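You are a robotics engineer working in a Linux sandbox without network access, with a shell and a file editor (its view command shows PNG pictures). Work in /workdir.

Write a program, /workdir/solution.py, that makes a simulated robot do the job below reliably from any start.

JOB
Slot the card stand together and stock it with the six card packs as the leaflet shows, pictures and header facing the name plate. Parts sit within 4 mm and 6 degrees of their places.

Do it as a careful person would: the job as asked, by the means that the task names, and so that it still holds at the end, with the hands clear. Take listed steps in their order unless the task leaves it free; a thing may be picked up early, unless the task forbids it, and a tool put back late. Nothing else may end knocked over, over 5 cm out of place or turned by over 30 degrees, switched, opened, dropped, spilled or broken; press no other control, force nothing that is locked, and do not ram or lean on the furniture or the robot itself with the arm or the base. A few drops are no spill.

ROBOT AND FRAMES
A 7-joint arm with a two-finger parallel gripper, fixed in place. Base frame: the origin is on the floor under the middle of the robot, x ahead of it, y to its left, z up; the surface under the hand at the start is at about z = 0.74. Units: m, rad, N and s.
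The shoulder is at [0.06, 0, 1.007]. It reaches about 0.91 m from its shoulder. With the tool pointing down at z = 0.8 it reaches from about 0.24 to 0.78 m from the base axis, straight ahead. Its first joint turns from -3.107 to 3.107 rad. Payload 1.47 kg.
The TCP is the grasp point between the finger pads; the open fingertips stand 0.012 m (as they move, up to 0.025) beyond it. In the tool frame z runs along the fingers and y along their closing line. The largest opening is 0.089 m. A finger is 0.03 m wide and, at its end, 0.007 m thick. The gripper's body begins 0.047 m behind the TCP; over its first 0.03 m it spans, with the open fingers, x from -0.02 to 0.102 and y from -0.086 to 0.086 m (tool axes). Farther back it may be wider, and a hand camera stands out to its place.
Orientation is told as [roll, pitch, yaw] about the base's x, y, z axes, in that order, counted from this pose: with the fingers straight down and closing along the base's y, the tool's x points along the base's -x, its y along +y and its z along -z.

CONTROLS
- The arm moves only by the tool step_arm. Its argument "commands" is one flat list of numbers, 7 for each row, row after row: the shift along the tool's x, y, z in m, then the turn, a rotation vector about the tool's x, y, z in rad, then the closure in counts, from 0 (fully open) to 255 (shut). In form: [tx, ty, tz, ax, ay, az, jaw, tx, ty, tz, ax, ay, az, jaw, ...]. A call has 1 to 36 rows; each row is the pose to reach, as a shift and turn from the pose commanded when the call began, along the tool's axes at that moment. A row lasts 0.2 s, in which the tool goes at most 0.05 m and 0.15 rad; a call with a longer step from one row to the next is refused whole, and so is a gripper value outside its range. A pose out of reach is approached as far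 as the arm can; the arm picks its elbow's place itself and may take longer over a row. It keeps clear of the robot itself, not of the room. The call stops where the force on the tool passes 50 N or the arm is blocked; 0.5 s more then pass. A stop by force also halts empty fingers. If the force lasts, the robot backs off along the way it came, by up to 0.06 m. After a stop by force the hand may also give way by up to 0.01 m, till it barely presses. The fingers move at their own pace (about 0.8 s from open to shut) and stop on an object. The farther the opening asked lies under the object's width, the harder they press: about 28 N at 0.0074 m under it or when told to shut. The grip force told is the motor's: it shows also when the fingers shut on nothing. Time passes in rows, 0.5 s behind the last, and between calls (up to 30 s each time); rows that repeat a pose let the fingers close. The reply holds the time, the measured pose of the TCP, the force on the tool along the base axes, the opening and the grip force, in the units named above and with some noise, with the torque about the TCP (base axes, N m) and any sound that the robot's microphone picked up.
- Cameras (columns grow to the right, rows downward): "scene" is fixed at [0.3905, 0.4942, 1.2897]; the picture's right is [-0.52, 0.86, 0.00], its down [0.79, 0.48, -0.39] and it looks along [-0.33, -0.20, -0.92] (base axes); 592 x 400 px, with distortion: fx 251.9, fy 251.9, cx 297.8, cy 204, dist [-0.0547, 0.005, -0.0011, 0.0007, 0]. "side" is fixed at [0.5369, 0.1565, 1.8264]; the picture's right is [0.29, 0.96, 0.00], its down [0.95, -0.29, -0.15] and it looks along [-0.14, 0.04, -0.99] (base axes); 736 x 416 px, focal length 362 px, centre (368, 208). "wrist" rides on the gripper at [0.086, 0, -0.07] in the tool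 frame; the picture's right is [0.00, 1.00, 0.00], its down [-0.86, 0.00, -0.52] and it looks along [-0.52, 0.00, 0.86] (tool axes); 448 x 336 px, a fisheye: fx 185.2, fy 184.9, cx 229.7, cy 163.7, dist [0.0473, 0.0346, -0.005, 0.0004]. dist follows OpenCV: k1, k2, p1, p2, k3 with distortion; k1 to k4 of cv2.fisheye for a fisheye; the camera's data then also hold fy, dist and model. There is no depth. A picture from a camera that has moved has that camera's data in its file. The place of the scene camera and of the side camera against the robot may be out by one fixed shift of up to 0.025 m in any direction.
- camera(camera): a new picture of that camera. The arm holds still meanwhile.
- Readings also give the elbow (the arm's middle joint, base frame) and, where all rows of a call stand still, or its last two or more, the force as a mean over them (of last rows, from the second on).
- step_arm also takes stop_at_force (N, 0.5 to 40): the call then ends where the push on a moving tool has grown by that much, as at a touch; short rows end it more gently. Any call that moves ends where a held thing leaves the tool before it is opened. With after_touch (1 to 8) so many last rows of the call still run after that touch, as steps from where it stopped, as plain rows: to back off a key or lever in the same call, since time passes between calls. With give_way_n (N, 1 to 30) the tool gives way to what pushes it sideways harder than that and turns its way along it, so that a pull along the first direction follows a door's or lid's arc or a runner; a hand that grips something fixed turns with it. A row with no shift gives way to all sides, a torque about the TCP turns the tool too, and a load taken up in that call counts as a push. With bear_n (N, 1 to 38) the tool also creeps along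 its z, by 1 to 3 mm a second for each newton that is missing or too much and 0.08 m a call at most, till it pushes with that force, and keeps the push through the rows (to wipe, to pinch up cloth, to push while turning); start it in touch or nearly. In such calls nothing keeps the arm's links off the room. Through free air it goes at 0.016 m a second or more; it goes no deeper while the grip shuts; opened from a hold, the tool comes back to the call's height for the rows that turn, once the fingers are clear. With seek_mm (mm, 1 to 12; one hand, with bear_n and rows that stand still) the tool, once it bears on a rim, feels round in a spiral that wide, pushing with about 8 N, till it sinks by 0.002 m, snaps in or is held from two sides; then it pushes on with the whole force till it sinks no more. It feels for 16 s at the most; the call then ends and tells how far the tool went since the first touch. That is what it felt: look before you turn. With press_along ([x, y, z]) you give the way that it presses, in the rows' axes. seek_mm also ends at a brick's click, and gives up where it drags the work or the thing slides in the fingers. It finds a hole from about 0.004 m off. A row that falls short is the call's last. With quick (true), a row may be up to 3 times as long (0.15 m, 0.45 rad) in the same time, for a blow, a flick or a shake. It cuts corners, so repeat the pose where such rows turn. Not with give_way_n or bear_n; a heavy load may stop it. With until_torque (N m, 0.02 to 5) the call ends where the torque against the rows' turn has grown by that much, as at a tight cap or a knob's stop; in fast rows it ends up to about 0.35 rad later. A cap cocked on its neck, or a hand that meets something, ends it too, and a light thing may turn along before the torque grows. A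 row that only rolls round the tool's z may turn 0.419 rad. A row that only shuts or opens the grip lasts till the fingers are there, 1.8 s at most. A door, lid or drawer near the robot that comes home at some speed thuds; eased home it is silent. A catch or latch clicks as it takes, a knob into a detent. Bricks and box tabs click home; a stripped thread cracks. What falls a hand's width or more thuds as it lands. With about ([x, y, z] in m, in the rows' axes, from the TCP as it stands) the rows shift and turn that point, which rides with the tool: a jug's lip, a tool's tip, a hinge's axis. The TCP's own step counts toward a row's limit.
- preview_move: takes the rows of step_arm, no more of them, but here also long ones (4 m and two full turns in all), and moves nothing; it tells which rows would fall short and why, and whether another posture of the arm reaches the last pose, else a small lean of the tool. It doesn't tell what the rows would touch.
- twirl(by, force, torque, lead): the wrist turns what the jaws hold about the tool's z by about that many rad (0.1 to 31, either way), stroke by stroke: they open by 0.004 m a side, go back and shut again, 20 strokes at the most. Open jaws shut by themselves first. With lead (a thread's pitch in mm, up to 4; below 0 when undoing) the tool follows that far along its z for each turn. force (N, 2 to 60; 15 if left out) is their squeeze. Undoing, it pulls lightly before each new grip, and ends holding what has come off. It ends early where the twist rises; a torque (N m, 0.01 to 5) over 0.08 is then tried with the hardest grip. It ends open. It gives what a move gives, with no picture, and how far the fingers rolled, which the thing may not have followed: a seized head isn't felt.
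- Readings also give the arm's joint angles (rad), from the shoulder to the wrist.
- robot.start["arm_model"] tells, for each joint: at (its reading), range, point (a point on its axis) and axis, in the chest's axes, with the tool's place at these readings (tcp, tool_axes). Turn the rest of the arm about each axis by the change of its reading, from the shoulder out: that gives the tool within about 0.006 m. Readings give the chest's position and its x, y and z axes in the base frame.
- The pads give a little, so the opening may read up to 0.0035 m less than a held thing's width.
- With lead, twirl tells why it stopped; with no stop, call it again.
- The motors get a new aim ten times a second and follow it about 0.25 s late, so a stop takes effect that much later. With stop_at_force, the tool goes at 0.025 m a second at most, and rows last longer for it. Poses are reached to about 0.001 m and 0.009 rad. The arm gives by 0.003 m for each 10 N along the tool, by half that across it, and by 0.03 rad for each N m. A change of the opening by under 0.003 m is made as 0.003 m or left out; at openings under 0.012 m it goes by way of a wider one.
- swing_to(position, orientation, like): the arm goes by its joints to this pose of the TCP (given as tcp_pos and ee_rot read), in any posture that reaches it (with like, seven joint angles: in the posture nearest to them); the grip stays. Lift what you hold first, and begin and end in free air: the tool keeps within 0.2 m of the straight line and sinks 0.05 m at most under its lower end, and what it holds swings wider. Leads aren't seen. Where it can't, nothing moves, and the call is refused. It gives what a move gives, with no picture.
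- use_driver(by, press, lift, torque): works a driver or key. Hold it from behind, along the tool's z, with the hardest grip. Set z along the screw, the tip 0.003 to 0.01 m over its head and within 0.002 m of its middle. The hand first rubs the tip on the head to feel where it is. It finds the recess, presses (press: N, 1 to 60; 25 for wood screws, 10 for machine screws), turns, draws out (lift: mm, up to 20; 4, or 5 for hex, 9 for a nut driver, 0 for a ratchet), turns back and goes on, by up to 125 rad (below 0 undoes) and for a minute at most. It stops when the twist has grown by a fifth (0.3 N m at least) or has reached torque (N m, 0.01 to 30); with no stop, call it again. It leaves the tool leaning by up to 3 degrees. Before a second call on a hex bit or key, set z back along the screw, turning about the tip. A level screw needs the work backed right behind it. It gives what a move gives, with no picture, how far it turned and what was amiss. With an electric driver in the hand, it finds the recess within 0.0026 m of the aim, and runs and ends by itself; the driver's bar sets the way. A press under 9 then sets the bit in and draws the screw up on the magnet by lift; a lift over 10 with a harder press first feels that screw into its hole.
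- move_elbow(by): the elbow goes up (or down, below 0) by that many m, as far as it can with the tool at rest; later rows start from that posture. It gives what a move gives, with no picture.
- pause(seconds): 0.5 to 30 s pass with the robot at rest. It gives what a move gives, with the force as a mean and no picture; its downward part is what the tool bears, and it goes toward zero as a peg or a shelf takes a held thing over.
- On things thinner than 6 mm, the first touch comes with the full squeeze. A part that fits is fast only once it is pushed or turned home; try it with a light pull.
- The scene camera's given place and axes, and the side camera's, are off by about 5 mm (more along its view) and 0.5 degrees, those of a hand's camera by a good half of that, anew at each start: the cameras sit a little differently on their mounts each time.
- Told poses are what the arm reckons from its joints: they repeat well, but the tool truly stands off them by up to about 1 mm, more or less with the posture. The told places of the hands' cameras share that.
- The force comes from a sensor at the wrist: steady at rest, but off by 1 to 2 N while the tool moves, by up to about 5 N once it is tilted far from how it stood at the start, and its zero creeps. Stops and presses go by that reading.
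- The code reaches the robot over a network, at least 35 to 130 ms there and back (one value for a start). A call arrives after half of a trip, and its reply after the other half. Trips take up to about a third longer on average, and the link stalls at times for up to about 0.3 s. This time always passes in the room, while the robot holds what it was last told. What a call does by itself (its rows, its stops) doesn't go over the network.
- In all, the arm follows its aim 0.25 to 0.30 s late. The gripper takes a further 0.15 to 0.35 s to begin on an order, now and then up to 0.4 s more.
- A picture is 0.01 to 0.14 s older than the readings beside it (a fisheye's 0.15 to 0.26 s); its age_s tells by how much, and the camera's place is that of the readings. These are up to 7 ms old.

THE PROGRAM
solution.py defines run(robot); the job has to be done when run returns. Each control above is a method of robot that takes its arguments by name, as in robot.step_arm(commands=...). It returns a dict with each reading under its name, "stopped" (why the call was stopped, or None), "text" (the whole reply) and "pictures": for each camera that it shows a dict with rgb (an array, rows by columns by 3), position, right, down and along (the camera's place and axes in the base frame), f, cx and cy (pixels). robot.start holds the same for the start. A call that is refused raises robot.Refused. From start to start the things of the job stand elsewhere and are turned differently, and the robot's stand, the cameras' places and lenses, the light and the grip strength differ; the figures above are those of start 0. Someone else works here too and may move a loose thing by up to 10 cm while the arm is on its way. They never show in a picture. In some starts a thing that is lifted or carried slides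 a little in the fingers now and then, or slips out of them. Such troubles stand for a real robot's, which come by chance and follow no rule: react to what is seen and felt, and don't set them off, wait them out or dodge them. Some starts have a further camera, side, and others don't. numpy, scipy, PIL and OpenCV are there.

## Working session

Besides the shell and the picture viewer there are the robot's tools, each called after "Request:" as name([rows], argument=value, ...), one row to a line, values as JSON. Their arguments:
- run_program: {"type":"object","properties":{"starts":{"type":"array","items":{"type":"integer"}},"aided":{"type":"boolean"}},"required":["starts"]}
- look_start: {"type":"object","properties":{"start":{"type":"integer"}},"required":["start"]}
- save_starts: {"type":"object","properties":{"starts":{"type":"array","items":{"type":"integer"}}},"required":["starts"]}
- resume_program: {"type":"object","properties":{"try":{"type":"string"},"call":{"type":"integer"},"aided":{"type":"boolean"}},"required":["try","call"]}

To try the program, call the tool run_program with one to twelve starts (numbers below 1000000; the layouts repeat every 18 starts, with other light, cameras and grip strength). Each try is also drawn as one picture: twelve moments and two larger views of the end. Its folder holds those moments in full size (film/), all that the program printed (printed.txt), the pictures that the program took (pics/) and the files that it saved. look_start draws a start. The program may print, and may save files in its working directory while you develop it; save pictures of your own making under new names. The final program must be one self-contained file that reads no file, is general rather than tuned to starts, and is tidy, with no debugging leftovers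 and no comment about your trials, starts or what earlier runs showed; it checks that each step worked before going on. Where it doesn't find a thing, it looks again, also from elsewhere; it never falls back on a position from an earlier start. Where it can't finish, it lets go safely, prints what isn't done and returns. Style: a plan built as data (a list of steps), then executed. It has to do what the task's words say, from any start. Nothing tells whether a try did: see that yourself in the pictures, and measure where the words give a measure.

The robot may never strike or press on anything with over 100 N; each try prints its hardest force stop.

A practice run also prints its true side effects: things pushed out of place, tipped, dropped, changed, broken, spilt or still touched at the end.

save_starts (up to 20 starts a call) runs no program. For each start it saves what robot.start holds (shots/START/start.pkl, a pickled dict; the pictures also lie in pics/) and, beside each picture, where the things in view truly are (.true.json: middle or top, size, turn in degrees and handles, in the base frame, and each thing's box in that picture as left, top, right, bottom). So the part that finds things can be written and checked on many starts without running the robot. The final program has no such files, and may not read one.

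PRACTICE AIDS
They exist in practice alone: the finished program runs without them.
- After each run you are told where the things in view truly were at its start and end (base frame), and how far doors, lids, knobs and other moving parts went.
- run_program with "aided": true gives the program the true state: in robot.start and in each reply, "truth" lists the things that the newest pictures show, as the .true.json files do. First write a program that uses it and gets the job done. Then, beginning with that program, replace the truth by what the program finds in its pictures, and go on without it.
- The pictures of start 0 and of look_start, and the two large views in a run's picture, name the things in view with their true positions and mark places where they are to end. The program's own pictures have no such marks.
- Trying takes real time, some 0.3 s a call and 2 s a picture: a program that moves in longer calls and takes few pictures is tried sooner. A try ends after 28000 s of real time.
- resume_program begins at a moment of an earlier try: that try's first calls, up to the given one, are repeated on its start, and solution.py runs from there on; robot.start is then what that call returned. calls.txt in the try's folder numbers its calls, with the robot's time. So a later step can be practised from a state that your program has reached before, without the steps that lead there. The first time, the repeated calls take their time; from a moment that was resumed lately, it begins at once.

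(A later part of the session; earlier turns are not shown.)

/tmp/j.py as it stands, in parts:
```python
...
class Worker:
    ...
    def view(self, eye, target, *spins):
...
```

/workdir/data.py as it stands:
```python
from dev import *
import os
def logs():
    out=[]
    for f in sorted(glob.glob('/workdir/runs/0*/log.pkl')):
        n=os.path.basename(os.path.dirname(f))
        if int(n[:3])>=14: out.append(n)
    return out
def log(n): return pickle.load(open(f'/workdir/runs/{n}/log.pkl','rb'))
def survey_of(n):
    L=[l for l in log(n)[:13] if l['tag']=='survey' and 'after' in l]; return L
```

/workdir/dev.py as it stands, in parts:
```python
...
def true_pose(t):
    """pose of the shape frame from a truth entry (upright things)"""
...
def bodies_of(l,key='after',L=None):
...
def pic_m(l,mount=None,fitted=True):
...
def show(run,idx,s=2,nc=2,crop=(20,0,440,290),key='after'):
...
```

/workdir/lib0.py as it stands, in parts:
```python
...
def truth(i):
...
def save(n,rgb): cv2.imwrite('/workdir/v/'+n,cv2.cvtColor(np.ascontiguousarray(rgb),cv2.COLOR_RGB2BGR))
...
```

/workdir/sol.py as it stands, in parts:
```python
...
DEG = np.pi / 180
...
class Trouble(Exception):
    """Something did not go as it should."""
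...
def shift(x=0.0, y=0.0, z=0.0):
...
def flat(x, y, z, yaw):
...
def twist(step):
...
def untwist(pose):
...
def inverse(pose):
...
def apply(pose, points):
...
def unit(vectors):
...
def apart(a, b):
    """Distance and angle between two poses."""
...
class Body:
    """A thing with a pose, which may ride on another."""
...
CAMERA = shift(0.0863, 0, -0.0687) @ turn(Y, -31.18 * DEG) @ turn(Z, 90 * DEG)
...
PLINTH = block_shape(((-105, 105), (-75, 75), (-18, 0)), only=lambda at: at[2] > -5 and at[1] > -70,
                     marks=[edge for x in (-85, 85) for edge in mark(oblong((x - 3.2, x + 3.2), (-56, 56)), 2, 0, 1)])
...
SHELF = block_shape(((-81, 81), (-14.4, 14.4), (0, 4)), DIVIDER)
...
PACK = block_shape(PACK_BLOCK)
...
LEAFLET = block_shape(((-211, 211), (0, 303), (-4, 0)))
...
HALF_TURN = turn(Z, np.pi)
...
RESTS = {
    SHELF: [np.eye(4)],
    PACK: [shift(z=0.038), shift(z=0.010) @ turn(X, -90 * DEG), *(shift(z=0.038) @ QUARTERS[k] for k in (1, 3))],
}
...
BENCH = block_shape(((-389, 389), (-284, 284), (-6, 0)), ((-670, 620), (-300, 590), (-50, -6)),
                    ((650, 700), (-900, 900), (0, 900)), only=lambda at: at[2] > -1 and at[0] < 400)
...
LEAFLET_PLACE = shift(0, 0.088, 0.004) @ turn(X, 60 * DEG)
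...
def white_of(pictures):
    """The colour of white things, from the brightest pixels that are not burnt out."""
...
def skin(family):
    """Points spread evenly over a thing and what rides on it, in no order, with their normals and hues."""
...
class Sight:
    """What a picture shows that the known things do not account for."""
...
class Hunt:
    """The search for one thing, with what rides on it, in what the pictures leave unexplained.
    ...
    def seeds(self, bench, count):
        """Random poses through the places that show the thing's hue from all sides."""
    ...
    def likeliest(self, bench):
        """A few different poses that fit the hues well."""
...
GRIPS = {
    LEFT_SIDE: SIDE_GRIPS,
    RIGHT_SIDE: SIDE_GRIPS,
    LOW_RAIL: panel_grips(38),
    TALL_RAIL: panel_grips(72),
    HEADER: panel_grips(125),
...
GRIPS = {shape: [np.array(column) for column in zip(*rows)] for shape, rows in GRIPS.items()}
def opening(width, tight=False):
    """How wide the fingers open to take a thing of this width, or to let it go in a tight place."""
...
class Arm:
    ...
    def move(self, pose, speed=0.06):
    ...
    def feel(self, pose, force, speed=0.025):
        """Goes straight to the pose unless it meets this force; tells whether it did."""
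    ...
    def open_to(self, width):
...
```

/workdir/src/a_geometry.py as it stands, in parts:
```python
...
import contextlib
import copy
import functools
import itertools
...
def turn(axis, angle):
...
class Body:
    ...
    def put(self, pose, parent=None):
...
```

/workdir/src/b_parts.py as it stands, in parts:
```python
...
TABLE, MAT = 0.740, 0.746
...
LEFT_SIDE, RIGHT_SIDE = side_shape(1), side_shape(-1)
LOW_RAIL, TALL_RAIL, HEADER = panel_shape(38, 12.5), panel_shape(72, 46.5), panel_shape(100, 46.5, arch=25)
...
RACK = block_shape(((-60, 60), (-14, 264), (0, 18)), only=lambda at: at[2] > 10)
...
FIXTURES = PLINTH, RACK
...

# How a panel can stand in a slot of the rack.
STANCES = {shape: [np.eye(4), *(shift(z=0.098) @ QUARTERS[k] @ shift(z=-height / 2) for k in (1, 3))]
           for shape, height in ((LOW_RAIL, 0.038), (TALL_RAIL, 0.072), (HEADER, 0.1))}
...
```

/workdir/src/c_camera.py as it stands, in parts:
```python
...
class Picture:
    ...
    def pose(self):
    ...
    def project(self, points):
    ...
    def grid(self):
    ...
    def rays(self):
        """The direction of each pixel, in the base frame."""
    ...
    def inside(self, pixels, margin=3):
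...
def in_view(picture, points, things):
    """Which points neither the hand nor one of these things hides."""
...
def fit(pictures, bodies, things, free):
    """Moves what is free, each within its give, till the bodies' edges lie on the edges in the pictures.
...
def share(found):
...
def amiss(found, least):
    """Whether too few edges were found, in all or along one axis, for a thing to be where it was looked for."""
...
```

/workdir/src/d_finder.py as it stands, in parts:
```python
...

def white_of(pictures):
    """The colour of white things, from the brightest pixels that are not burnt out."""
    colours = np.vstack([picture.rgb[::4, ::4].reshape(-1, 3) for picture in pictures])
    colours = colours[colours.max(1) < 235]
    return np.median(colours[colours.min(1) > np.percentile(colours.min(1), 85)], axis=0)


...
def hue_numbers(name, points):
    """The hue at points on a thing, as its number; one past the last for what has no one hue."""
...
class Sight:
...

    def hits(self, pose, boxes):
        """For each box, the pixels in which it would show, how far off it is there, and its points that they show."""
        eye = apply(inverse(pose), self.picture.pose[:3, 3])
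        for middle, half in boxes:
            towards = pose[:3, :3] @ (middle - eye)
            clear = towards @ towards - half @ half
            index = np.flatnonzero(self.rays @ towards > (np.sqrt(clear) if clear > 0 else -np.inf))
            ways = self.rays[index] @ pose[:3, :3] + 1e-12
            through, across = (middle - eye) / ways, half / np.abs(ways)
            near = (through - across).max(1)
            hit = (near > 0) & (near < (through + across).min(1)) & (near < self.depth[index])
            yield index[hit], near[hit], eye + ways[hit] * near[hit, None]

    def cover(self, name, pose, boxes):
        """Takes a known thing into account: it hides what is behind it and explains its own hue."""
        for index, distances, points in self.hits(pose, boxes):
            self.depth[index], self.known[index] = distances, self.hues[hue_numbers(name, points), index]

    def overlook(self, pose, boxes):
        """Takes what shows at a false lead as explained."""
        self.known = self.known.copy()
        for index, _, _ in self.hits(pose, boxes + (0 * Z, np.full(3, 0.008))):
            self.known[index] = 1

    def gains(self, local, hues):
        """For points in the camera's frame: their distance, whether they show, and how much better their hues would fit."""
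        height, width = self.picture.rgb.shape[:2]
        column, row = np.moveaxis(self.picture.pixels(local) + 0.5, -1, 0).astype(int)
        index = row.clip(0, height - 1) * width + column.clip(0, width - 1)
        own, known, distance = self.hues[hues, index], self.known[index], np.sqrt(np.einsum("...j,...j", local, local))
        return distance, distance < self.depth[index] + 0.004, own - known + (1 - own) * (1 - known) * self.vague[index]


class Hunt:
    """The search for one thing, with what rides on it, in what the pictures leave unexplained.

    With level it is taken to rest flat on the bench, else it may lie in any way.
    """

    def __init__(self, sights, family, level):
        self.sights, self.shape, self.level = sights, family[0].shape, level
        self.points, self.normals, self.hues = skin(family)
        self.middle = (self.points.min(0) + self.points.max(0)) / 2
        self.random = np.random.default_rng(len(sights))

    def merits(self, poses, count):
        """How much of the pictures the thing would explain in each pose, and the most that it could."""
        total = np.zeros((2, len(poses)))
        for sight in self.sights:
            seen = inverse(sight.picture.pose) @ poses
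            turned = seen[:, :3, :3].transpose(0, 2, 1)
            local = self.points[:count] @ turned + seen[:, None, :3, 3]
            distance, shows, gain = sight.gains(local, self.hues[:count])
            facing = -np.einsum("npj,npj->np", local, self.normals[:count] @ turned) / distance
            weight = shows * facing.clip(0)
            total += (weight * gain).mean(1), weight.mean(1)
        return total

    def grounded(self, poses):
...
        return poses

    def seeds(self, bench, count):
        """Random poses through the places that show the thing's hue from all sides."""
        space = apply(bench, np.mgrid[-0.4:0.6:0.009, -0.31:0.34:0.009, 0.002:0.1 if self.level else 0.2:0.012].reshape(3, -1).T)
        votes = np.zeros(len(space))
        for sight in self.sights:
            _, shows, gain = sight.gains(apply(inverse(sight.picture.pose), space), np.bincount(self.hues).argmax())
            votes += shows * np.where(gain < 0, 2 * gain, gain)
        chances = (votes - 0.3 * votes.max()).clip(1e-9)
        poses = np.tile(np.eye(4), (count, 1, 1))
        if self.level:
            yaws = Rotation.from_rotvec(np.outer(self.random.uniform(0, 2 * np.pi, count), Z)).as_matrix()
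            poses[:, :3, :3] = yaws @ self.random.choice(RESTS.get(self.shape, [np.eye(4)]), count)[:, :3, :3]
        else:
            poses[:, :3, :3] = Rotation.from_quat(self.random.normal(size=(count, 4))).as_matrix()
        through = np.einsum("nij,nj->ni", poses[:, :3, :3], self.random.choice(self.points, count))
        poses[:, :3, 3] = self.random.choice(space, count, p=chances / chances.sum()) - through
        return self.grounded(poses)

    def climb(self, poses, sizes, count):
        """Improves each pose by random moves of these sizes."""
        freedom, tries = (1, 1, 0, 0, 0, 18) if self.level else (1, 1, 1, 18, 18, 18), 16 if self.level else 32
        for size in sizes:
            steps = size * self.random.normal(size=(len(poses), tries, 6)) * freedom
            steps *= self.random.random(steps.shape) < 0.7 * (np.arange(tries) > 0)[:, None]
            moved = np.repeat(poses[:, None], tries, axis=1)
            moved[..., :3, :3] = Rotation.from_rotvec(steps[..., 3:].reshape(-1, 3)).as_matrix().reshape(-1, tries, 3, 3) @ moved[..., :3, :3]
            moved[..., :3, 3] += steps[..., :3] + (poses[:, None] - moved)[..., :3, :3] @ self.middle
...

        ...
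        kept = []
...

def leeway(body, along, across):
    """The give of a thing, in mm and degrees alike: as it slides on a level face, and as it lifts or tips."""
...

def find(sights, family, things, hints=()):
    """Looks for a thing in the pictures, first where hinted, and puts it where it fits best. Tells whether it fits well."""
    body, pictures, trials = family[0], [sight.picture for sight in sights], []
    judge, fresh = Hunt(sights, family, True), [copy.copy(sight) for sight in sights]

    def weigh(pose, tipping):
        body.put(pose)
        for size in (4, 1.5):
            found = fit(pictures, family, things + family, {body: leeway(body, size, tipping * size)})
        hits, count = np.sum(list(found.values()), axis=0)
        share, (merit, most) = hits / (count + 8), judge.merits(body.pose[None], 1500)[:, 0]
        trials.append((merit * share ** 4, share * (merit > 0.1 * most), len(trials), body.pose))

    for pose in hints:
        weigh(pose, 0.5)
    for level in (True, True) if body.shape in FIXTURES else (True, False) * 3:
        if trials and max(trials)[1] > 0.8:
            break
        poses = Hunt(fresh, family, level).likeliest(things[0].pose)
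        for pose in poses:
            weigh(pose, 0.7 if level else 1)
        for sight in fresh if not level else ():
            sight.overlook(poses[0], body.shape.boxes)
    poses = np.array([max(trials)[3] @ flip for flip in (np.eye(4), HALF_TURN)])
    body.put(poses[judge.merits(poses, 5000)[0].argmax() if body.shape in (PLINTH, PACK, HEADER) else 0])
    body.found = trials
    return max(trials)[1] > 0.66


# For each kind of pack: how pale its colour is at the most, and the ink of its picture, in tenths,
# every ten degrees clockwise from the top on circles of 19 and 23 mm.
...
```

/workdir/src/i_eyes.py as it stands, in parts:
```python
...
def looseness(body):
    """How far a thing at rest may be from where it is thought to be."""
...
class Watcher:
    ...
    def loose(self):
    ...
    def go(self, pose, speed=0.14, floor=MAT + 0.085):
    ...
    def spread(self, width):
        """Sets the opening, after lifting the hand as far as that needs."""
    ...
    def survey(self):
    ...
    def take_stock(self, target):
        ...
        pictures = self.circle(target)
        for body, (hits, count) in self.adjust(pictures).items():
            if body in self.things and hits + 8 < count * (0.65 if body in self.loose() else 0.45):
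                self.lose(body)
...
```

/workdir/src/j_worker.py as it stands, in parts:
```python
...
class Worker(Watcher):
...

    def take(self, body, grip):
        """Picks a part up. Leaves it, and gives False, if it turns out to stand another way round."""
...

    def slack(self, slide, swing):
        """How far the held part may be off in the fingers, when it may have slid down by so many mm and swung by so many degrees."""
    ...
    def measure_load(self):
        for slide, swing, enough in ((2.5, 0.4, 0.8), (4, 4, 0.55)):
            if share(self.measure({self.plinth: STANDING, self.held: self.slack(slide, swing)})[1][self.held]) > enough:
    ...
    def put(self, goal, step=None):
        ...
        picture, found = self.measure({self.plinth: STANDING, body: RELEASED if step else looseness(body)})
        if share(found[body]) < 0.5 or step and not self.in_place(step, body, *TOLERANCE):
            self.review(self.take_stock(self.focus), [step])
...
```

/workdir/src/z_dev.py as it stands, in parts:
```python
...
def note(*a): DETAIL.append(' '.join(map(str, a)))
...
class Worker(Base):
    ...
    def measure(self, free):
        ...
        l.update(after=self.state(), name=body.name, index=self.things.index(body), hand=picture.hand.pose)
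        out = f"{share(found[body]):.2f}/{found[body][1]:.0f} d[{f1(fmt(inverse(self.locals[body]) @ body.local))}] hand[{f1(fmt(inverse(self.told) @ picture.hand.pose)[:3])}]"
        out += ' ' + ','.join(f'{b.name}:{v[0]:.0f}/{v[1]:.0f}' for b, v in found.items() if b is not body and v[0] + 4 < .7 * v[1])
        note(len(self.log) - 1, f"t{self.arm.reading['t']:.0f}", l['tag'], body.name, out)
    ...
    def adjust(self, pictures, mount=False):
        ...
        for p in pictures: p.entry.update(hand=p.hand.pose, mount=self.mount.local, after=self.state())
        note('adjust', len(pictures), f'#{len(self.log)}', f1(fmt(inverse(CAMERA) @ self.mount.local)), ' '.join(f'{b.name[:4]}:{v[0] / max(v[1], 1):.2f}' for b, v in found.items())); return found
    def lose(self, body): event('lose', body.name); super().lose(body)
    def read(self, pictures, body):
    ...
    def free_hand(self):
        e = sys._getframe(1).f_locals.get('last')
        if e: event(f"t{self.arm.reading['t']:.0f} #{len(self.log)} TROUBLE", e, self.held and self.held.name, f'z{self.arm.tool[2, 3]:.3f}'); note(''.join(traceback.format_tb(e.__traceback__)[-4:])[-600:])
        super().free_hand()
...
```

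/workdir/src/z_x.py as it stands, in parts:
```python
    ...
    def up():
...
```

```bash
cd /workdir && python3 - <<'E'
s=open('/workdir/src/d_finder.py').read()
old=s[s.index("        hits, count = np.sum(list(found.values())"):s.index("    for pose in hints:")]
s=s.replace(old,'''        found, (merit, most) = sum(found.values()), judge.merits(body.pose[None], 1500)[:, 0]
        sound = merit > 0.1 * most and found[0].sum() > 25 and not amiss(found, 0.6)
        trials.append((merit * share(found) ** 4 * (1 if sound else 0.3), share(found) * sound, len(trials), body.pose))

''')
s=s.replace("return max(trials)[1] > 0.66","return max(trials)[1] > 0.68")
open('/workdir/src/d_finder.py','w').write(s)
s=open('/workdir/src/i_eyes.py').read()
s=s.replace('''        for body, (hits, count) in self.adjust(pictures).items():
            if body in self.things and hits + 8 < count * (0.65 if body in self.loose() else 0.45):''','''        for body, found in self.adjust(pictures).items():
            if body in self.things and amiss(found, 0.6 if body in self.loose() else 0.45):''')
open('/workdir/src/i_eyes.py','w').write(s)
s=open('/workdir/src/j_worker.py').read()
a=s.index("    def take(self"); b=s.index("    def slack(")
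s=s[:a]+'''    def confirm(self, body):
        """Measures a part that is about to be taken, and checks the others in view. Gives the picture."""
        for _ in range(3):
            before = body.pose
            picture, found = self.measure({body: looseness(body)})
            for other in [body, *self.loose()]:
                if amiss(found[other], 0.6 if other is body else 0.45):
                    self.focus = other.pose[:3, 3]
                    self.lose(other)
                    raise Trouble(f"the {other.name} is not where it was")
            if apart(before, body.pose)[0] < 0.003:
                break
        return picture

    def take(self, body, grip):
        """Picks a part up. Leaves it, and gives False, if it turns out to stand another way round."""
        arm, (pose, width, _) = self.arm, (column[grip] for column in GRIPS[body.shape])
        self.focus = body.pose[:3, 3]
        self.spread(opening(width))
        self.go(body.pose @ pose @ shift(z=-0.045))
        picture = self.confirm(body)
        if self.read([picture], body):
            return False
        arm.move(body.pose @ pose @ shift(z=-0.03))
        touched = arm.feel(body.pose @ pose, 6)
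        miss = untwist(inverse(body.pose @ pose) @ arm.tool)
        self.held, self.grip, self.origin = body, grip, body.pose
        body.local, body.parent = inverse(pose @ twist(miss * (1, 0, 1, 0, 1, 0))), picture.hand
        if touched:
            raise Trouble(f"the fingers met something on their way to the {body.name}")
        arm.open_to(max(0.0, width - (0.006 if body.shape is PACK else 0.008)))
        if not max(0.0015, width - 0.0052) < arm.width < width + 0.002 or amiss(self.measure({body: self.slack(0, 0.4)})[1][body], 0.5):
            raise Trouble(f"the fingers missed the {body.name}")
        arm.holding = arm.width
        arm.move(shift(z=0.018) @ arm.aim, 0.04)
        return True

'''+s[b:]
s=s.replace("if share(found[body]) < 0.5 or step and not","if amiss(found[body], 0.5 if step else 0.65) or step and not")
s=s.replace("((2.5, 0.4, 0.8), (4, 4, 0.55))","((2.5, 0.4, 0.75), (4, 4, 0.5))")
open('/workdir/src/j_worker.py','w').write(s)
s=open('/workdir/src/z_dev.py').read()
s=s.replace("{found[body][1]:.0f} d[","{found[body][1].sum():.0f} d[").replace("""f'{b.name}:{v[0]:.0f}/{v[1]:.0f}' for b, v in found.items() if b is not body and v[0] + 4 < .7 * v[1]""","""f'{b.name}:{share(v):.2f}' for b, v in found.items() if b is not body and amiss(v, .6)""").replace("{v[0] / max(v[1], 1):.2f}","{share(v):.2f}").replace("note(''.join(traceback.format_tb(e.__traceback__)[-4:])[-600:])","note('   at', [f.name for f in traceback.extract_tb(e.__traceback__)])")
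open('/workdir/src/z_dev.py','w').write(s)
E
cat > t16.py <<'E'
# replays the survey of a log through the real Watcher
from data import *
import time,sol
_find=sol.find
def find(sights,family,things,hints=()):
    r=_find(sights,family,things,hints); b=family[0]; m=max(b.found); OUT.append(f"{b.name[:4]}{'' if r else '!'}{m[1]:.2f}n{len(b.found)}"); return r
sol.find=find
class Fake(Watcher):
    def __init__(s,L):
        s.mount=Body('m',None,CAMERA); s.things,s.missing,s.placed,s.held=[],[],{},None; s.L=L
        s.P=[pic_m(l,s.mount,fitted=False) for l in L]; s.arm=types.SimpleNamespace(open_to=lambda w:0); s.toured=0
    def find_bench(s):
        B=bodies_of(s.L[0]); s.bench=Body('bench',BENCH,B[0].pose@flat(.003,-.003,0,.005)); s.things=[s.bench,Body('leaflet',LEAFLET,s.bench.pose@LEAFLET_PLACE)]; return s.P[0]
    def tour(s,*a): s.toured+=1; return s.P[1:7] if s.toured==1 else []
    def circle(s,t): return s.P[7:10]
if __name__=='__main__':
  for n in sys.argv[1:]:
    OUT=[]; t=time.time(); w=Fake(survey_of(n)); w.survey(); T=truth(int(n.split('start')[1])%18)
    err=[]
    for b in w.things:
        if b.shape in RESTS or b.shape is PLINTH:
            c=[true_pose(x)[1] for x in T if b.name.split()[0] in x['name']]
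            e=min(apart(b.pose,p@f) for p in c for f in (np.eye(4),HALF_TURN)[:1+(b.shape is SHELF)]) if b.shape is not SHELF else min((apart(b.pose,p@f) for p in c for f in (np.eye(4),HALF_TURN)),key=lambda e:e[0]+e[1])
            if e[0]>.0025 or e[1]>.03: err.append(f'{b.name}:{e[0]*1000:.0f}/{e[1]/DEG:.0f}')
    print(n,' '.join(OUT),'missing',len(w.missing),err,f'{time.time()-t:.0f}s')
E
python3 t16.py 018_start7 017_start10 017_start16 014_start11 015_start0 015_start4 > /tmp/a.txt & sleep 2; python3 t16.py 018_start10 015_start2 015_start8 017_start1 017_start14 017_start7 > /tmp/b.txt; wait; cat /tmp/a.txt /tmp/b.txt
```

```text
018_start7 rack0.95n3 plin0.99n2 stra0.96n5 stra0.96n5 sunf0.94n5 sunf0.98n5 rose0.99n5 rose0.99n5 shel0.98n5 shel0.96n5 shel0.97n5 missing 0 ['strawberry pack:3/1', 'shelf:3/0'] 43s
017_start10 rack0.84n4 plin0.97n2 stra0.88n5 stra0.89n5 sunf0.96n5 sunf0.94n5 rose0.95n5 rose0.97n5 shel0.96n5 shel0.96n5 shel0.96n5 missing 0 ['strawberry pack:0/14'] 44s
017_start16 rack0.91n3 plin0.95n2 stra0.99n5 stra0.91n5 sunf0.96n5 sunf0.91n5 rose0.92n5 rose0.94n15 shel0.97n5 shel0.98n5 shel0.96n4 missing 0 ['strawberry pack:1/180', 'rose pack:0/180'] 46s
014_start11 rack0.92n3 plin0.97n2 stra0.92n5 stra0.85n5 sunf0.88n5 sunf0.97n5 rose0.98n5 rose0.94n5 shel0.97n5 shel0.96n5 shel0.96n5 missing 0 [] 37s
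015_start0 rack0.96n2 plin0.98n2 stra0.95n5 stra0.96n5 sunf!0.00n30 sunf!0.00n30 rose0.98n5 rose0.97n5 shel0.98n5 shel0.98n5 shel0.96n5 sunf!0.00n30 sunf!0.00n30 sunf!0.00n30 sunf!0.00n30 sunf!0.00n30 sunf!0.00n30 missing 2 [] 157s
015_start4 rack0.95n5 plin1.00n2 stra0.95n5 stra0.94n5 sunf!0.59n30 sunf!0.59n30 rose0.97n5 rose0.89n5 shel0.97n5 shel0.97n5 shel0.95n5 sunf!0.60n30 sunf!0.60n30 sunf!0.62n30 sunf!0.62n30 sunf!0.62n30 sunf!0.62n30 missing 2 [] 133s
018_start10 rack0.88n5 plin0.96n2 stra0.89n5 stra0.89n5 sunf0.95n5 sunf0.95n5 rose0.94n5 rose0.95n5 shel0.95n5 shel0.97n5 shel0.95n5 missing 0 ['strawberry pack:1/14'] 45s
015_start2 rack0.95n2 plin0.99n2 stra0.93n5 stra0.93n5 sunf0.98n5 sunf0.95n5 rose0.98n5 rose0.98n5 shel0.98n5 shel0.97n5 shel0.98n4 missing 0 [] 40s
015_start8 rack0.90n3 plin0.97n2 stra0.94n5 stra0.92n5 sunf0.97n5 sunf0.91n5 rose0.97n5 rose0.97n5 shel0.97n5 shel0.96n5 shel0.96n5 missing 0 ['strawberry pack:1/178'] 41s
017_start1 rack0.92n2 plin0.92n2 stra0.94n5 stra0.96n5 sunf0.98n5 sunf0.99n5 rose0.96n5 rose0.98n5 shel0.99n5 shel0.99n5 shel0.98n5 missing 0 [] 37s
017_start14 rack0.95n4 plin1.00n2 stra0.95n5 stra0.96n5 sunf0.98n5 sunf0.94n5 rose0.98n5 rose0.98n5 shel0.98n5 shel0.98n5 shel0.98n4 missing 0 [] 42s
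017_start7 rack0.94n4 plin0.99n2 stra0.95n5 stra0.98n5 sunf0.93n5 sunf0.98n5 rose0.97n5 rose0.98n5 shel0.97n5 shel0.98n5 shel0.98n5 missing 0 ['strawberry pack:3/1', 'shelf:3/0'] 43s
```

```bash
cd /workdir && cat > t23.py <<'E'
from data import *
rng=np.random.default_rng(0)
hue={'sunflower pack':7,'strawberry pack':8,'rose pack':6,'shelf':3,'header':5,'plinth':2,'tall rail':4,'left side':4}
for n in logs():
    L=survey_of(n)
    if len(L)<7: continue
    P=[pic_m(l) for l in L]; B=bodies_of(L[0]); white=white_of(P[:7]); R={}
    for p in P:
        S=Sight(p,white,[]); light=np.log(cv2.GaussianBlur(p.rgb,(0,0),.8)/white+.004); eye=p.pose[:3,3]
        for b in B:
            if b.name not in hue or (b.shape is PACK and (abs(b.pose[2,2])<.995 or b.pose[1,3]>.7)): continue
            pts,nr,h=skin([b]); m,hf=b.shape.boxes[0]; inner=(np.abs(pts-m)<hf-.004).sum(1)>=2; W=apply(b.pose,pts+nr*.0005); px=p.project(W)
            ok=inner&(h==hue[b.name])&((unit(eye-W)*(nr@b.pose[:3,:3].T)).sum(1)>.4)&p.inside(px)
            if b.shape is PACK: ok&=nr[:,1]>-.5
            ok[ok]=in_view(p,W[ok],B)
            u,v=(px[ok]+.5).astype(int).T; R.setdefault(b.name,[]).append(np.c_[light[v,u,0]-light[v,u,1],light[v,u,2]-light[v,u,1],S.hues[hue[b.name],v*448+u]])
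    print(n,white.round(0),' '.join(f'{k[:4]}{np.vstack(v)[:,2].mean():.2f}' for k,v in sorted(R.items())),*[np.percentile(np.vstack(R[k])[:,:2],(10,50,90),axis=0).T.round(2).tolist() for k in ('sunflower pack',)])
E
python3 t23.py
```

```text
014_start11 [188. 170. 151.] head0.74 leftnan plin0.90 rose0.82 shel0.88 stra0.72 sunf0.68 tall0.95 [[0.32, 0.37, 0.61], [-2.26, -1.96, -1.56]]
015_start0 [136. 131. 128.] head0.80 leftnan plin0.90 rose0.73 shel0.89 stra0.63 sunf0.83 tall0.94 [[0.34, 0.46, 0.54], [-2.43, -2.19, -1.69]]
015_start2 [166. 155. 162.] head0.79 leftnan plin0.87 rose0.91 shel0.89 stra0.93 sunf0.77 tall0.96 [[0.31, 0.34, 0.68], [-2.32, -2.09, -1.69]]
015_start4 [121. 116. 107.] head0.80 leftnan plin0.86 rose0.87 shel0.91 stra0.78 sunf0.90 tall0.94 [[0.33, 0.37, 0.52], [-2.49, -2.17, -1.64]]
015_start8 [100.  91.  78.] head0.68 leftnan plin0.83 rose0.88 shel0.84 stra0.66 sunf0.83 tall0.78 [[0.31, 0.37, 0.45], [-2.68, -2.37, -1.91]]
017_start0 [128. 126. 121.] head0.81 leftnan plin0.84 rose0.73 shel0.89 stra0.64 sunf0.80 tall0.96 [[0.35, 0.46, 0.56], [-2.46, -2.19, -1.68]]
017_start1 [115. 107. 102.] head0.79 leftnan plin0.85 rose0.87 shel0.88 stra0.85 sunf0.93 tall0.94 [[0.33, 0.4, 0.48], [-2.45, -2.22, -1.79]]
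017_start10 [99. 93. 79.] head0.70 leftnan plin0.84 rose0.76 shel0.87 stra0.80 sunf0.86 tall0.84 [[0.32, 0.44, 0.51], [-2.55, -2.24, -1.68]]
017_start14 [160. 162. 160.] head0.78 leftnan plin0.88 rose0.94 shel0.90 stra0.93 sunf0.58 tall0.97 [[0.32, 0.39, 0.62], [-2.15, -1.86, -1.49]]
017_start16 [137. 127. 112.] head0.74 leftnan plin0.92 rose0.82 shel0.90 stra0.90 sunf0.92 tall0.91 [[0.31, 0.33, 0.46], [-2.24, -2.02, -1.65]]
017_start7 [165. 140. 119.] head0.70 leftnan plin0.84 rose0.90 shel0.83 stra0.86 sunf0.82 tall0.90 [[0.33, 0.43, 0.61], [-2.64, -2.37, -1.91]]
018_start10 [93. 87. 73.] head0.71 leftnan plin0.79 rose0.78 shel0.87 stra0.65 sunf0.86 tall0.87 [[0.32, 0.44, 0.52], [-2.53, -2.19, -1.6]]
018_start7 [149. 126. 107.] head0.70 leftnan plin0.84 rose0.89 shel0.80 stra0.73 sunf0.76 tall0.88 [[0.31, 0.41, 0.63], [-2.66, -2.32, -1.77]]/workdir/t23.py:17: RuntimeWarning: Mean of empty slice.
  print(n,white.round(0),' '.join(f'{k[:4]}{np.vstack(v)[:,2].mean():.2f}' for k,v in sorted(R.items())),*[np.percentile(np.vstack(R[k])[:,:2],(10,50,90),axis=0).T.round(2).tolist() for k in ('sunflower pack',)])
numpy/_core/_methods.py:144: RuntimeWarning: invalid value encountered in divide
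  ret = ret.dtype.type(ret / rcount)
```

```bash
cd /workdir && cat > t24.py <<'E'
from data import *
n=sys.argv[1]
L=survey_of(n); P=[pic_m(l) for l in L]; B=bodies_of(L[0]); white=white_of(P[:7])
K=[b for b in B if b.shape is not SHELF and 'sun' not in b.name and 'rose' not in b.name]
S=[Sight(p,white,K) for p in P]; T=[b for b in B if 'sun' in b.name]
h=Hunt(S,T[:1],True); print(h.merits(np.array([b.pose for b in T]),600),[b.pose[:3,3] for b in T])
sd=h.seeds(B[0].pose,4000); print([(np.linalg.norm(sd[:,:3,3]-b.pose[:3,3],axis=1)<.04).sum() for b in T])
C=h.likeliest(B[0].pose); print(C[:,:3,3],h.merits(C,600))
ims=[]
for s in S[:9]:
    g=s.hues[7]-s.known+(1-s.hues[7])*(1-s.known)*s.vague; im=np.dstack([g.clip(0),g.clip(0),(-g).clip(0)*.3])[0]*255; im[s.depth<.15]=(0,60,0); ims.append(im.reshape(336,448,3).astype(np.uint8)[::-1,::-1])
save('s.png',grid(ims,3))
E
python3 t24.py 015_start0
```

```text
[[0.508 0.496]
 [0.755 0.781]] [array([0.665, 0.113, 0.784]), array([0.653, 0.046, 0.784])]
[np.int64(1265), np.int64(1372)]
[[0.668 0.069 0.784]
 [0.669 0.074 0.784]
 [0.669 0.073 0.784]
 [0.666 0.081 0.784]
 [0.667 0.068 0.784]] [[0.652 0.644 0.625 0.62  0.614]
 [1.281 1.268 1.274 1.147 1.222]]
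```

View /workdir/v/s.png

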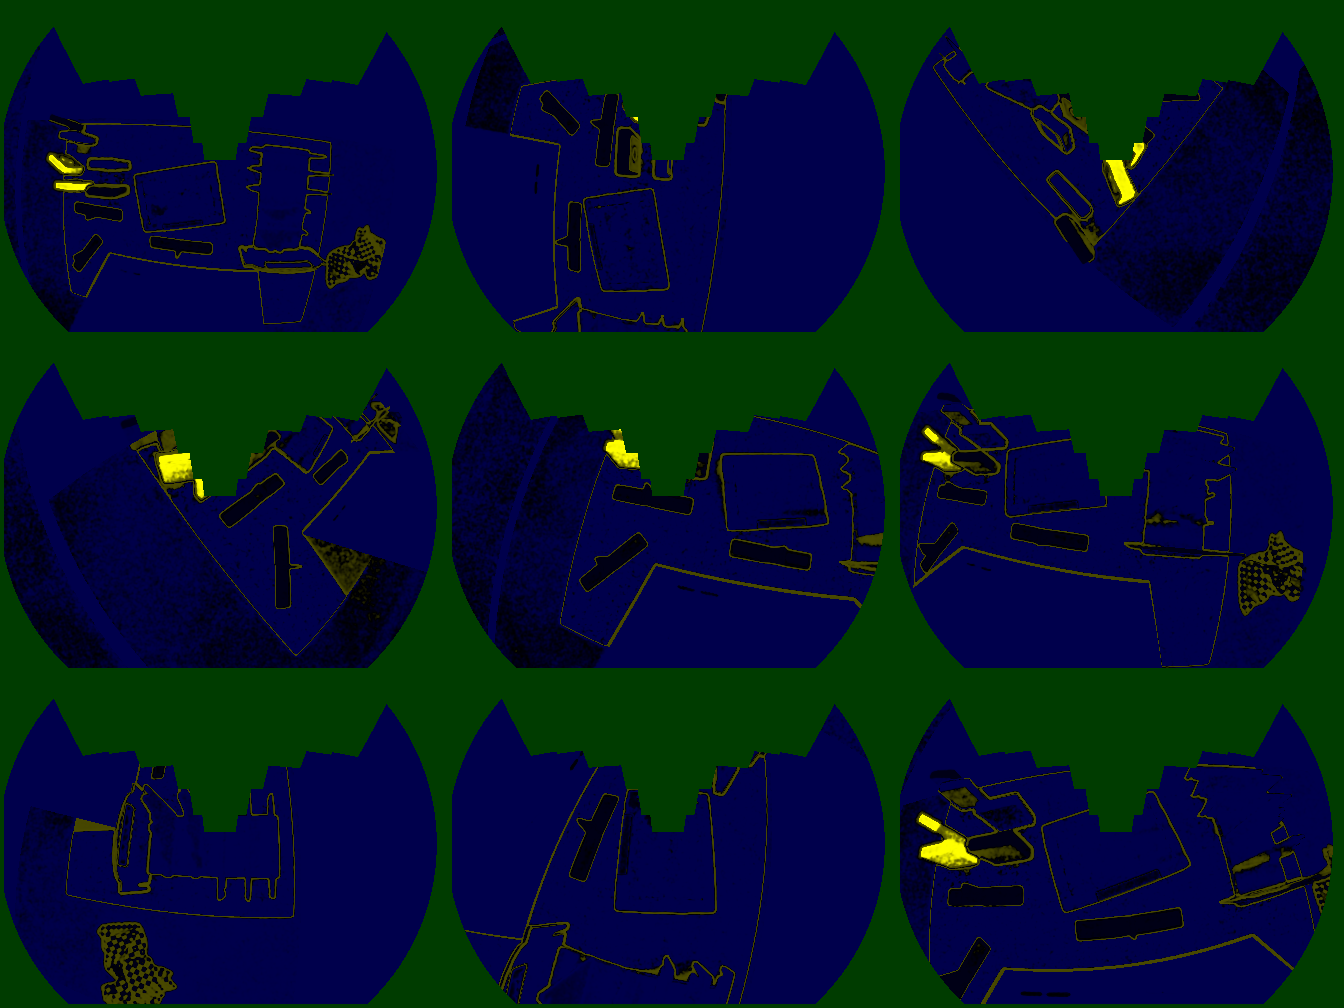

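```bash
cd /workdir && python3 - <<'E'
s=open('/workdir/src/d_finder.py').read()
a=s.index("    def hits(self"); b=s.index("    def gains(")
s=s[:a]+'''    def cover(self, name, pose, boxes):
        """Takes a known thing into account: it hides what is behind it and explains its own hue."""
        eye = apply(inverse(pose), self.picture.pose[:3, 3])
        for middle, half in boxes:
            towards = pose[:3, :3] @ (middle - eye)
            clear = towards @ towards - half @ half
            index = np.flatnonzero(self.rays @ towards > (np.sqrt(clear) if clear > 0 else -np.inf))
            ways = self.rays[index] @ pose[:3, :3] + 1e-12
            through, across = (middle - eye) / ways, half / np.abs(ways)
            near = (through - across).max(1)
            hit = (near > 0) & (near < (through + across).min(1)) & (near < self.depth[index])
            index, points = index[hit], eye + ways[hit] * near[hit, None]
            self.depth[index], self.known[index] = near[hit], self.hues[hue_numbers(name, points), index]

'''+s[b:]
a=s.index("class Hunt:"); b=s.index("def leeway(")
s=s[:a]+'''class Hunt:
    """The search for one thing, with what rides on it, in what the pictures leave unexplained."""

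    def __init__(self, sights, family, bench):
        self.sights, self.shape, self.bench = sights, family[0].shape, bench
        self.points, self.normals, self.hues = skin(family)
        self.middle = (self.points.min(0) + self.points.max(0)) / 2
        self.random = np.random.default_rng(len(sights))
        self.level, self.tried = True, []

    def gain(self, poses, count):
        """How much of the pictures the thing would explain in each pose, and what part that is of all that would show."""
        total, most = np.zeros((2, len(poses)))
        for sight in self.sights:
            seen = inverse(sight.picture.pose) @ poses
            turned = seen[:, :3, :3].transpose(0, 2, 1)
            local = self.points[:count] @ turned + seen[:, None, :3, 3]
            distance, shows, gain = sight.gains(local, self.hues[:count])
            weight = shows * (-np.einsum("npj,npj->np", local, self.normals[:count] @ turned) / distance).clip(0)
            total, most = total + (weight * gain).mean(1), most + weight.mean(1)
        return total, total / (most + 0.1)

    def merits(self, poses, count):
        total, purity = self.gain(poses, count)
        return total * np.abs(purity) ** 1.5

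    def grounded(self, poses):
        floor = MAT - (poses[..., 2, :3] @ self.points[:300].T).min(-1)
        poses[..., 2, 3] = floor if self.level else np.maximum(floor - 0.007, poses[..., 2, 3])
        return poses

    def seeds(self, count):
        """Random poses through the places that show the thing's hue from all sides."""
        space = apply(self.bench, SPACE[SPACE[:, 2] < 0.1] if self.level else SPACE)
        votes = np.zeros(len(space))
        for sight in self.sights:
            _, shows, gain = sight.gains(apply(inverse(sight.picture.pose), space), np.bincount(self.hues).argmax())
            votes += shows * np.where(gain < 0, 2 * gain, gain)
        chances = (votes - 0.25 * votes.max()).clip(1e-9)
        poses = np.tile(np.eye(4), (count, 1, 1))
        if self.level:
            yaws = Rotation.from_rotvec(np.outer(self.random.uniform(0, 2 * np.pi, count), Z)).as_matrix()
            poses[:, :3, :3] = yaws @ self.random.choice(LIES[self.shape], count)[:, :3, :3]
        else:
            poses[:, :3, :3] = Rotation.from_quat(self.random.normal(size=(count, 4))).as_matrix()
        through = np.einsum("nij,nj->ni", poses[:, :3, :3], self.random.choice(self.points, count))
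        poses[:, :3, 3] = self.random.choice(space, count, p=chances / chances.sum()) - through
        return self.grounded(poses)

    def climb(self, poses, sizes, count):
        """Improves each pose by random moves of these sizes."""
        freedom, tries = ((1, 1, 0, 0, 0, 18), 16) if self.level else ((1, 1, 1, 18, 18, 18), 32)
        for size in sizes:
            steps = size * self.random.normal(size=(len(poses), tries, 6)) * freedom
            steps *= self.random.random(steps.shape) < 0.7 * (np.arange(tries) > 0)[:, None]
            turns = Rotation.from_rotvec(steps[..., 3:].reshape(-1, 3)).as_matrix().reshape(-1, tries, 3, 3)
            moved = np.repeat(poses[:, None], tries, axis=1)
            moved[..., :3, :3] = turns @ moved[..., :3, :3]
            moved[..., :3, 3] += steps[..., :3] + (poses[:, None] - moved)[..., :3, :3] @ self.middle
            merits = self.merits(self.grounded(moved).reshape(-1, 4, 4), count).reshape(-1, tries)
            poses = moved[np.arange(len(poses)), merits.argmax(1)]
        return poses

    def best(self, poses, count, keep):
        """The best of these poses on the bench, leaving out those that fill the same space as a better or a tried one."""
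        spread, kept = np.diag(2 * self.points.std(0)), list(self.tried)

        def bulk(pose):
            return np.c_[pose[:3, :3] @ spread @ pose[:3, :3].T, apply(pose, self.middle)]

        bulks = [bulk(pose) for pose in kept]
        for pose in poses[np.argsort(-self.merits(poses, count))[:20 * keep]]:
            fresh = not bulks or np.linalg.norm(np.array(bulks) - bulk(pose), axis=(1, 2)).min() > 0.014
            if fresh and apply(inverse(self.bench) @ pose, self.middle)[0] > SPACE[0, 0] and len(kept) < len(self.tried) + keep:
                kept.append(pose)
                bulks.append(bulk(pose))
        return np.array(kept[len(self.tried):]).reshape(-1, 4, 4)

    def flipped(self, poses):
        """Each pose with its half turns, which fill about the same space."""
        flips = [shift(*self.middle) @ turn(axis, np.pi) @ shift(*-self.middle) for axis in (0 * Z, Z, X, Y)]
        return (poses[:, None] @ np.array(flips[:2 if self.shape in FIXTURES else 4])).reshape(-1, 4, 4)

    def candidates(self, level):
        """A few new poses that fit the hues well: flat on the bench, or else in any way."""
        self.level = level
        poses = self.best(self.seeds(4000 if level else 9000), 60, 40)
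        poses = self.best(self.climb(poses, np.geomspace(0.015, 0.005, 6), 80), 300, 8)
        poses = self.best(self.climb(self.flipped(poses), np.geomspace(0.008, 0.003, 5), 160), 600, 6)
        poses = self.climb(poses, np.geomspace(0.004, 0.001, 5), 400)
        self.tried += list(poses)
        return poses


'''+s[b:]
a=s.index("def find("); b=s.index("# For each kind of pack")
s=s[:a]+'''def find(sights, family, things, hints=()):
    """Looks for a thing in the pictures, first where hinted, and puts it where it fits best. Tells whether it fits well."""
    body, pictures, hunt = family[0], [sight.picture for sight in sights], Hunt(sights, family, things[0].pose)
    trials = [(0, 0, 0, body.pose)]

    def weigh(poses, tipping):
        for pose in poses:
            body.put(pose)
            for size in (4, 1.5):
                found = sum(fit(pictures, family, things + family, {body: leeway(body, size, tipping * size)}).values())
            (total,), (purity,) = hunt.gain(body.pose[None], 1500)
            sound = share(found) * (purity > 0.08 and found[0].sum() > 25 and not amiss(found, 0.6))
            trials.append((total * sound ** 4, sound, len(trials), body.pose))

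    weigh(hints, 0.5)
    for level in (True, body.shape in FIXTURES) * 2:
        if max(trials)[1] < 0.82:
            poses = hunt.candidates(level)
            weigh(poses[:2] if body.shape in FIXTURES else poses, 0.7 if level else 1)
    if body.shape in STANCES and max(trials)[1]:
        weigh(hunt.flipped(max(trials)[3][None])[1:], 1)
    poses = np.array([max(trials)[3], max(trials)[3] @ HALF_TURN])
    body.put(poses[hunt.merits(poses, 5000).argmax() if body.shape in (PLINTH, PACK, HEADER) else 0])
    body.found = trials
    return max(trials)[1] > 0.68


'''+s[b:]
s=s.replace("\n\n\ndef white_of","\nSPACE = np.mgrid[-0.36:0.6:0.009, -0.31:0.34:0.009, 0.002:0.2:0.012].reshape(3, -1).T\n\n\ndef white_of")
open('/workdir/src/d_finder.py','w').write(s)
s=open('/workdir/src/b_parts.py').read()
s=s.replace("# How a panel can stand in a slot","""# How a thing may be found on a level face.
LIES = {shape: [np.eye(4), *(turn(axis, angle * DEG) for axis in axes for angle in (-90, 90))] for shape, axes in (
    (PLINTH, ()), (RACK, ()), (PACK, [X]), (SHELF, [X]), (LOW_RAIL, [X]), (TALL_RAIL, [X]), (HEADER, [X]),
    (LEFT_SIDE, [Y]), (RIGHT_SIDE, [Y]))}

# How a panel can stand in a slot""")
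open('/workdir/src/b_parts.py','w').write(s)
s=open('/workdir/src/a_geometry.py').read()
open('/workdir/src/a_geometry.py','w').write(s.replace("import copy\n",""))
E
python3 t16.py 018_start7 017_start10 017_start16 014_start11 015_start0 017_start0 > /tmp/a.txt & sleep 2; python3 t16.py 015_start4 018_start10 015_start2 015_start8 017_start1 017_start14 > /tmp/b.txt; wait; cat /tmp/a.txt /tmp/b.txt
```

```text
018_start7 rack0.95n3 plin0.99n3 stra0.96n7 stra0.96n4 sunf0.98n7 sunf0.99n6 rose0.99n7 rose0.98n7 shel0.98n7 shel0.96n7 shel0.97n7 missing 0 ['strawberry pack:3/1', 'shelf:3/0'] 38s
017_start10 rack0.85n3 plin0.97n3 stra0.89n6 stra0.90n7 sunf0.95n7 sunf0.94n7 rose0.95n7 rose0.98n7 shel0.96n7 shel0.96n7 shel0.95n7 missing 0 ['strawberry pack:0/13'] 41s
017_start16 rack0.91n3 plin0.94n3 stra0.98n7 stra0.90n7 sunf0.96n7 sunf0.90n7 rose0.93n7 rose0.95n7 shel0.97n7 shel0.98n7 shel0.97n7 missing 0 ['strawberry pack:0/180', 'rose pack:0/180'] 43s
014_start11 rack0.92n3 plin0.97n3 stra0.92n7 stra0.94n7 sunf0.97n7 sunf0.97n7 rose0.98n7 rose0.93n7 shel0.96n7 shel0.96n7 shel0.96n7 missing 0 ['strawberry pack:73/110'] 45s
015_start0 rack0.96n3 plin0.98n3 stra0.95n7 stra0.96n7 sunf0.95n7 sunf0.93n6 rose0.98n7 rose0.97n7 shel0.98n7 shel0.98n7 shel0.97n7 missing 0 [] 42s
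017_start0 rack0.93n3 plin0.98n2 stra0.96n7 stra0.97n6 sunf0.94n7 sunf0.93n7 rose0.97n7 rose0.97n7 shel0.98n7 shel0.97n7 shel0.97n7 missing 0 [] 43s
015_start4 rack0.95n3 plin1.00n3 stra0.95n7 stra0.93n7 sunf0.93n7 sunf0.94n7 rose0.97n7 rose0.95n6 shel0.97n7 shel0.97n7 shel0.95n7 missing 0 [] 44s
018_start10 rack0.88n3 plin0.96n3 stra0.87n7 stra0.88n7 sunf0.95n7 sunf0.94n7 rose0.94n6 rose0.94n7 shel0.95n7 shel0.97n7 shel0.95n7 missing 0 ['strawberry pack:1/14'] 47s
015_start2 rack0.95n3 plin0.99n3 stra0.93n7 stra0.92n7 sunf0.98n7 sunf0.96n7 rose0.97n7 rose0.97n7 shel0.98n7 shel0.98n7 shel0.98n7 missing 0 [] 46s
015_start8 rack0.90n3 plin0.97n3 stra0.94n7 stra0.92n7 sunf0.97n7 sunf0.90n7 rose0.97n7 rose0.96n7 shel0.97n7 shel0.96n7 shel0.96n7 missing 0 ['strawberry pack:1/178'] 44s
017_start1 rack0.92n3 plin0.92n3 stra0.94n7 stra0.96n7 sunf0.97n7 sunf0.99n6 rose0.96n6 rose0.98n6 shel0.99n7 shel0.99n7 shel0.98n7 missing 0 [] 39s
017_start14 rack0.95n3 plin1.00n3 stra0.95n7 stra0.96n7 sunf0.98n7 sunf0.95n7 rose0.97n6 rose0.97n7 shel0.98n7 shel0.97n7 shel0.98n7 missing 0 [] 39s
```

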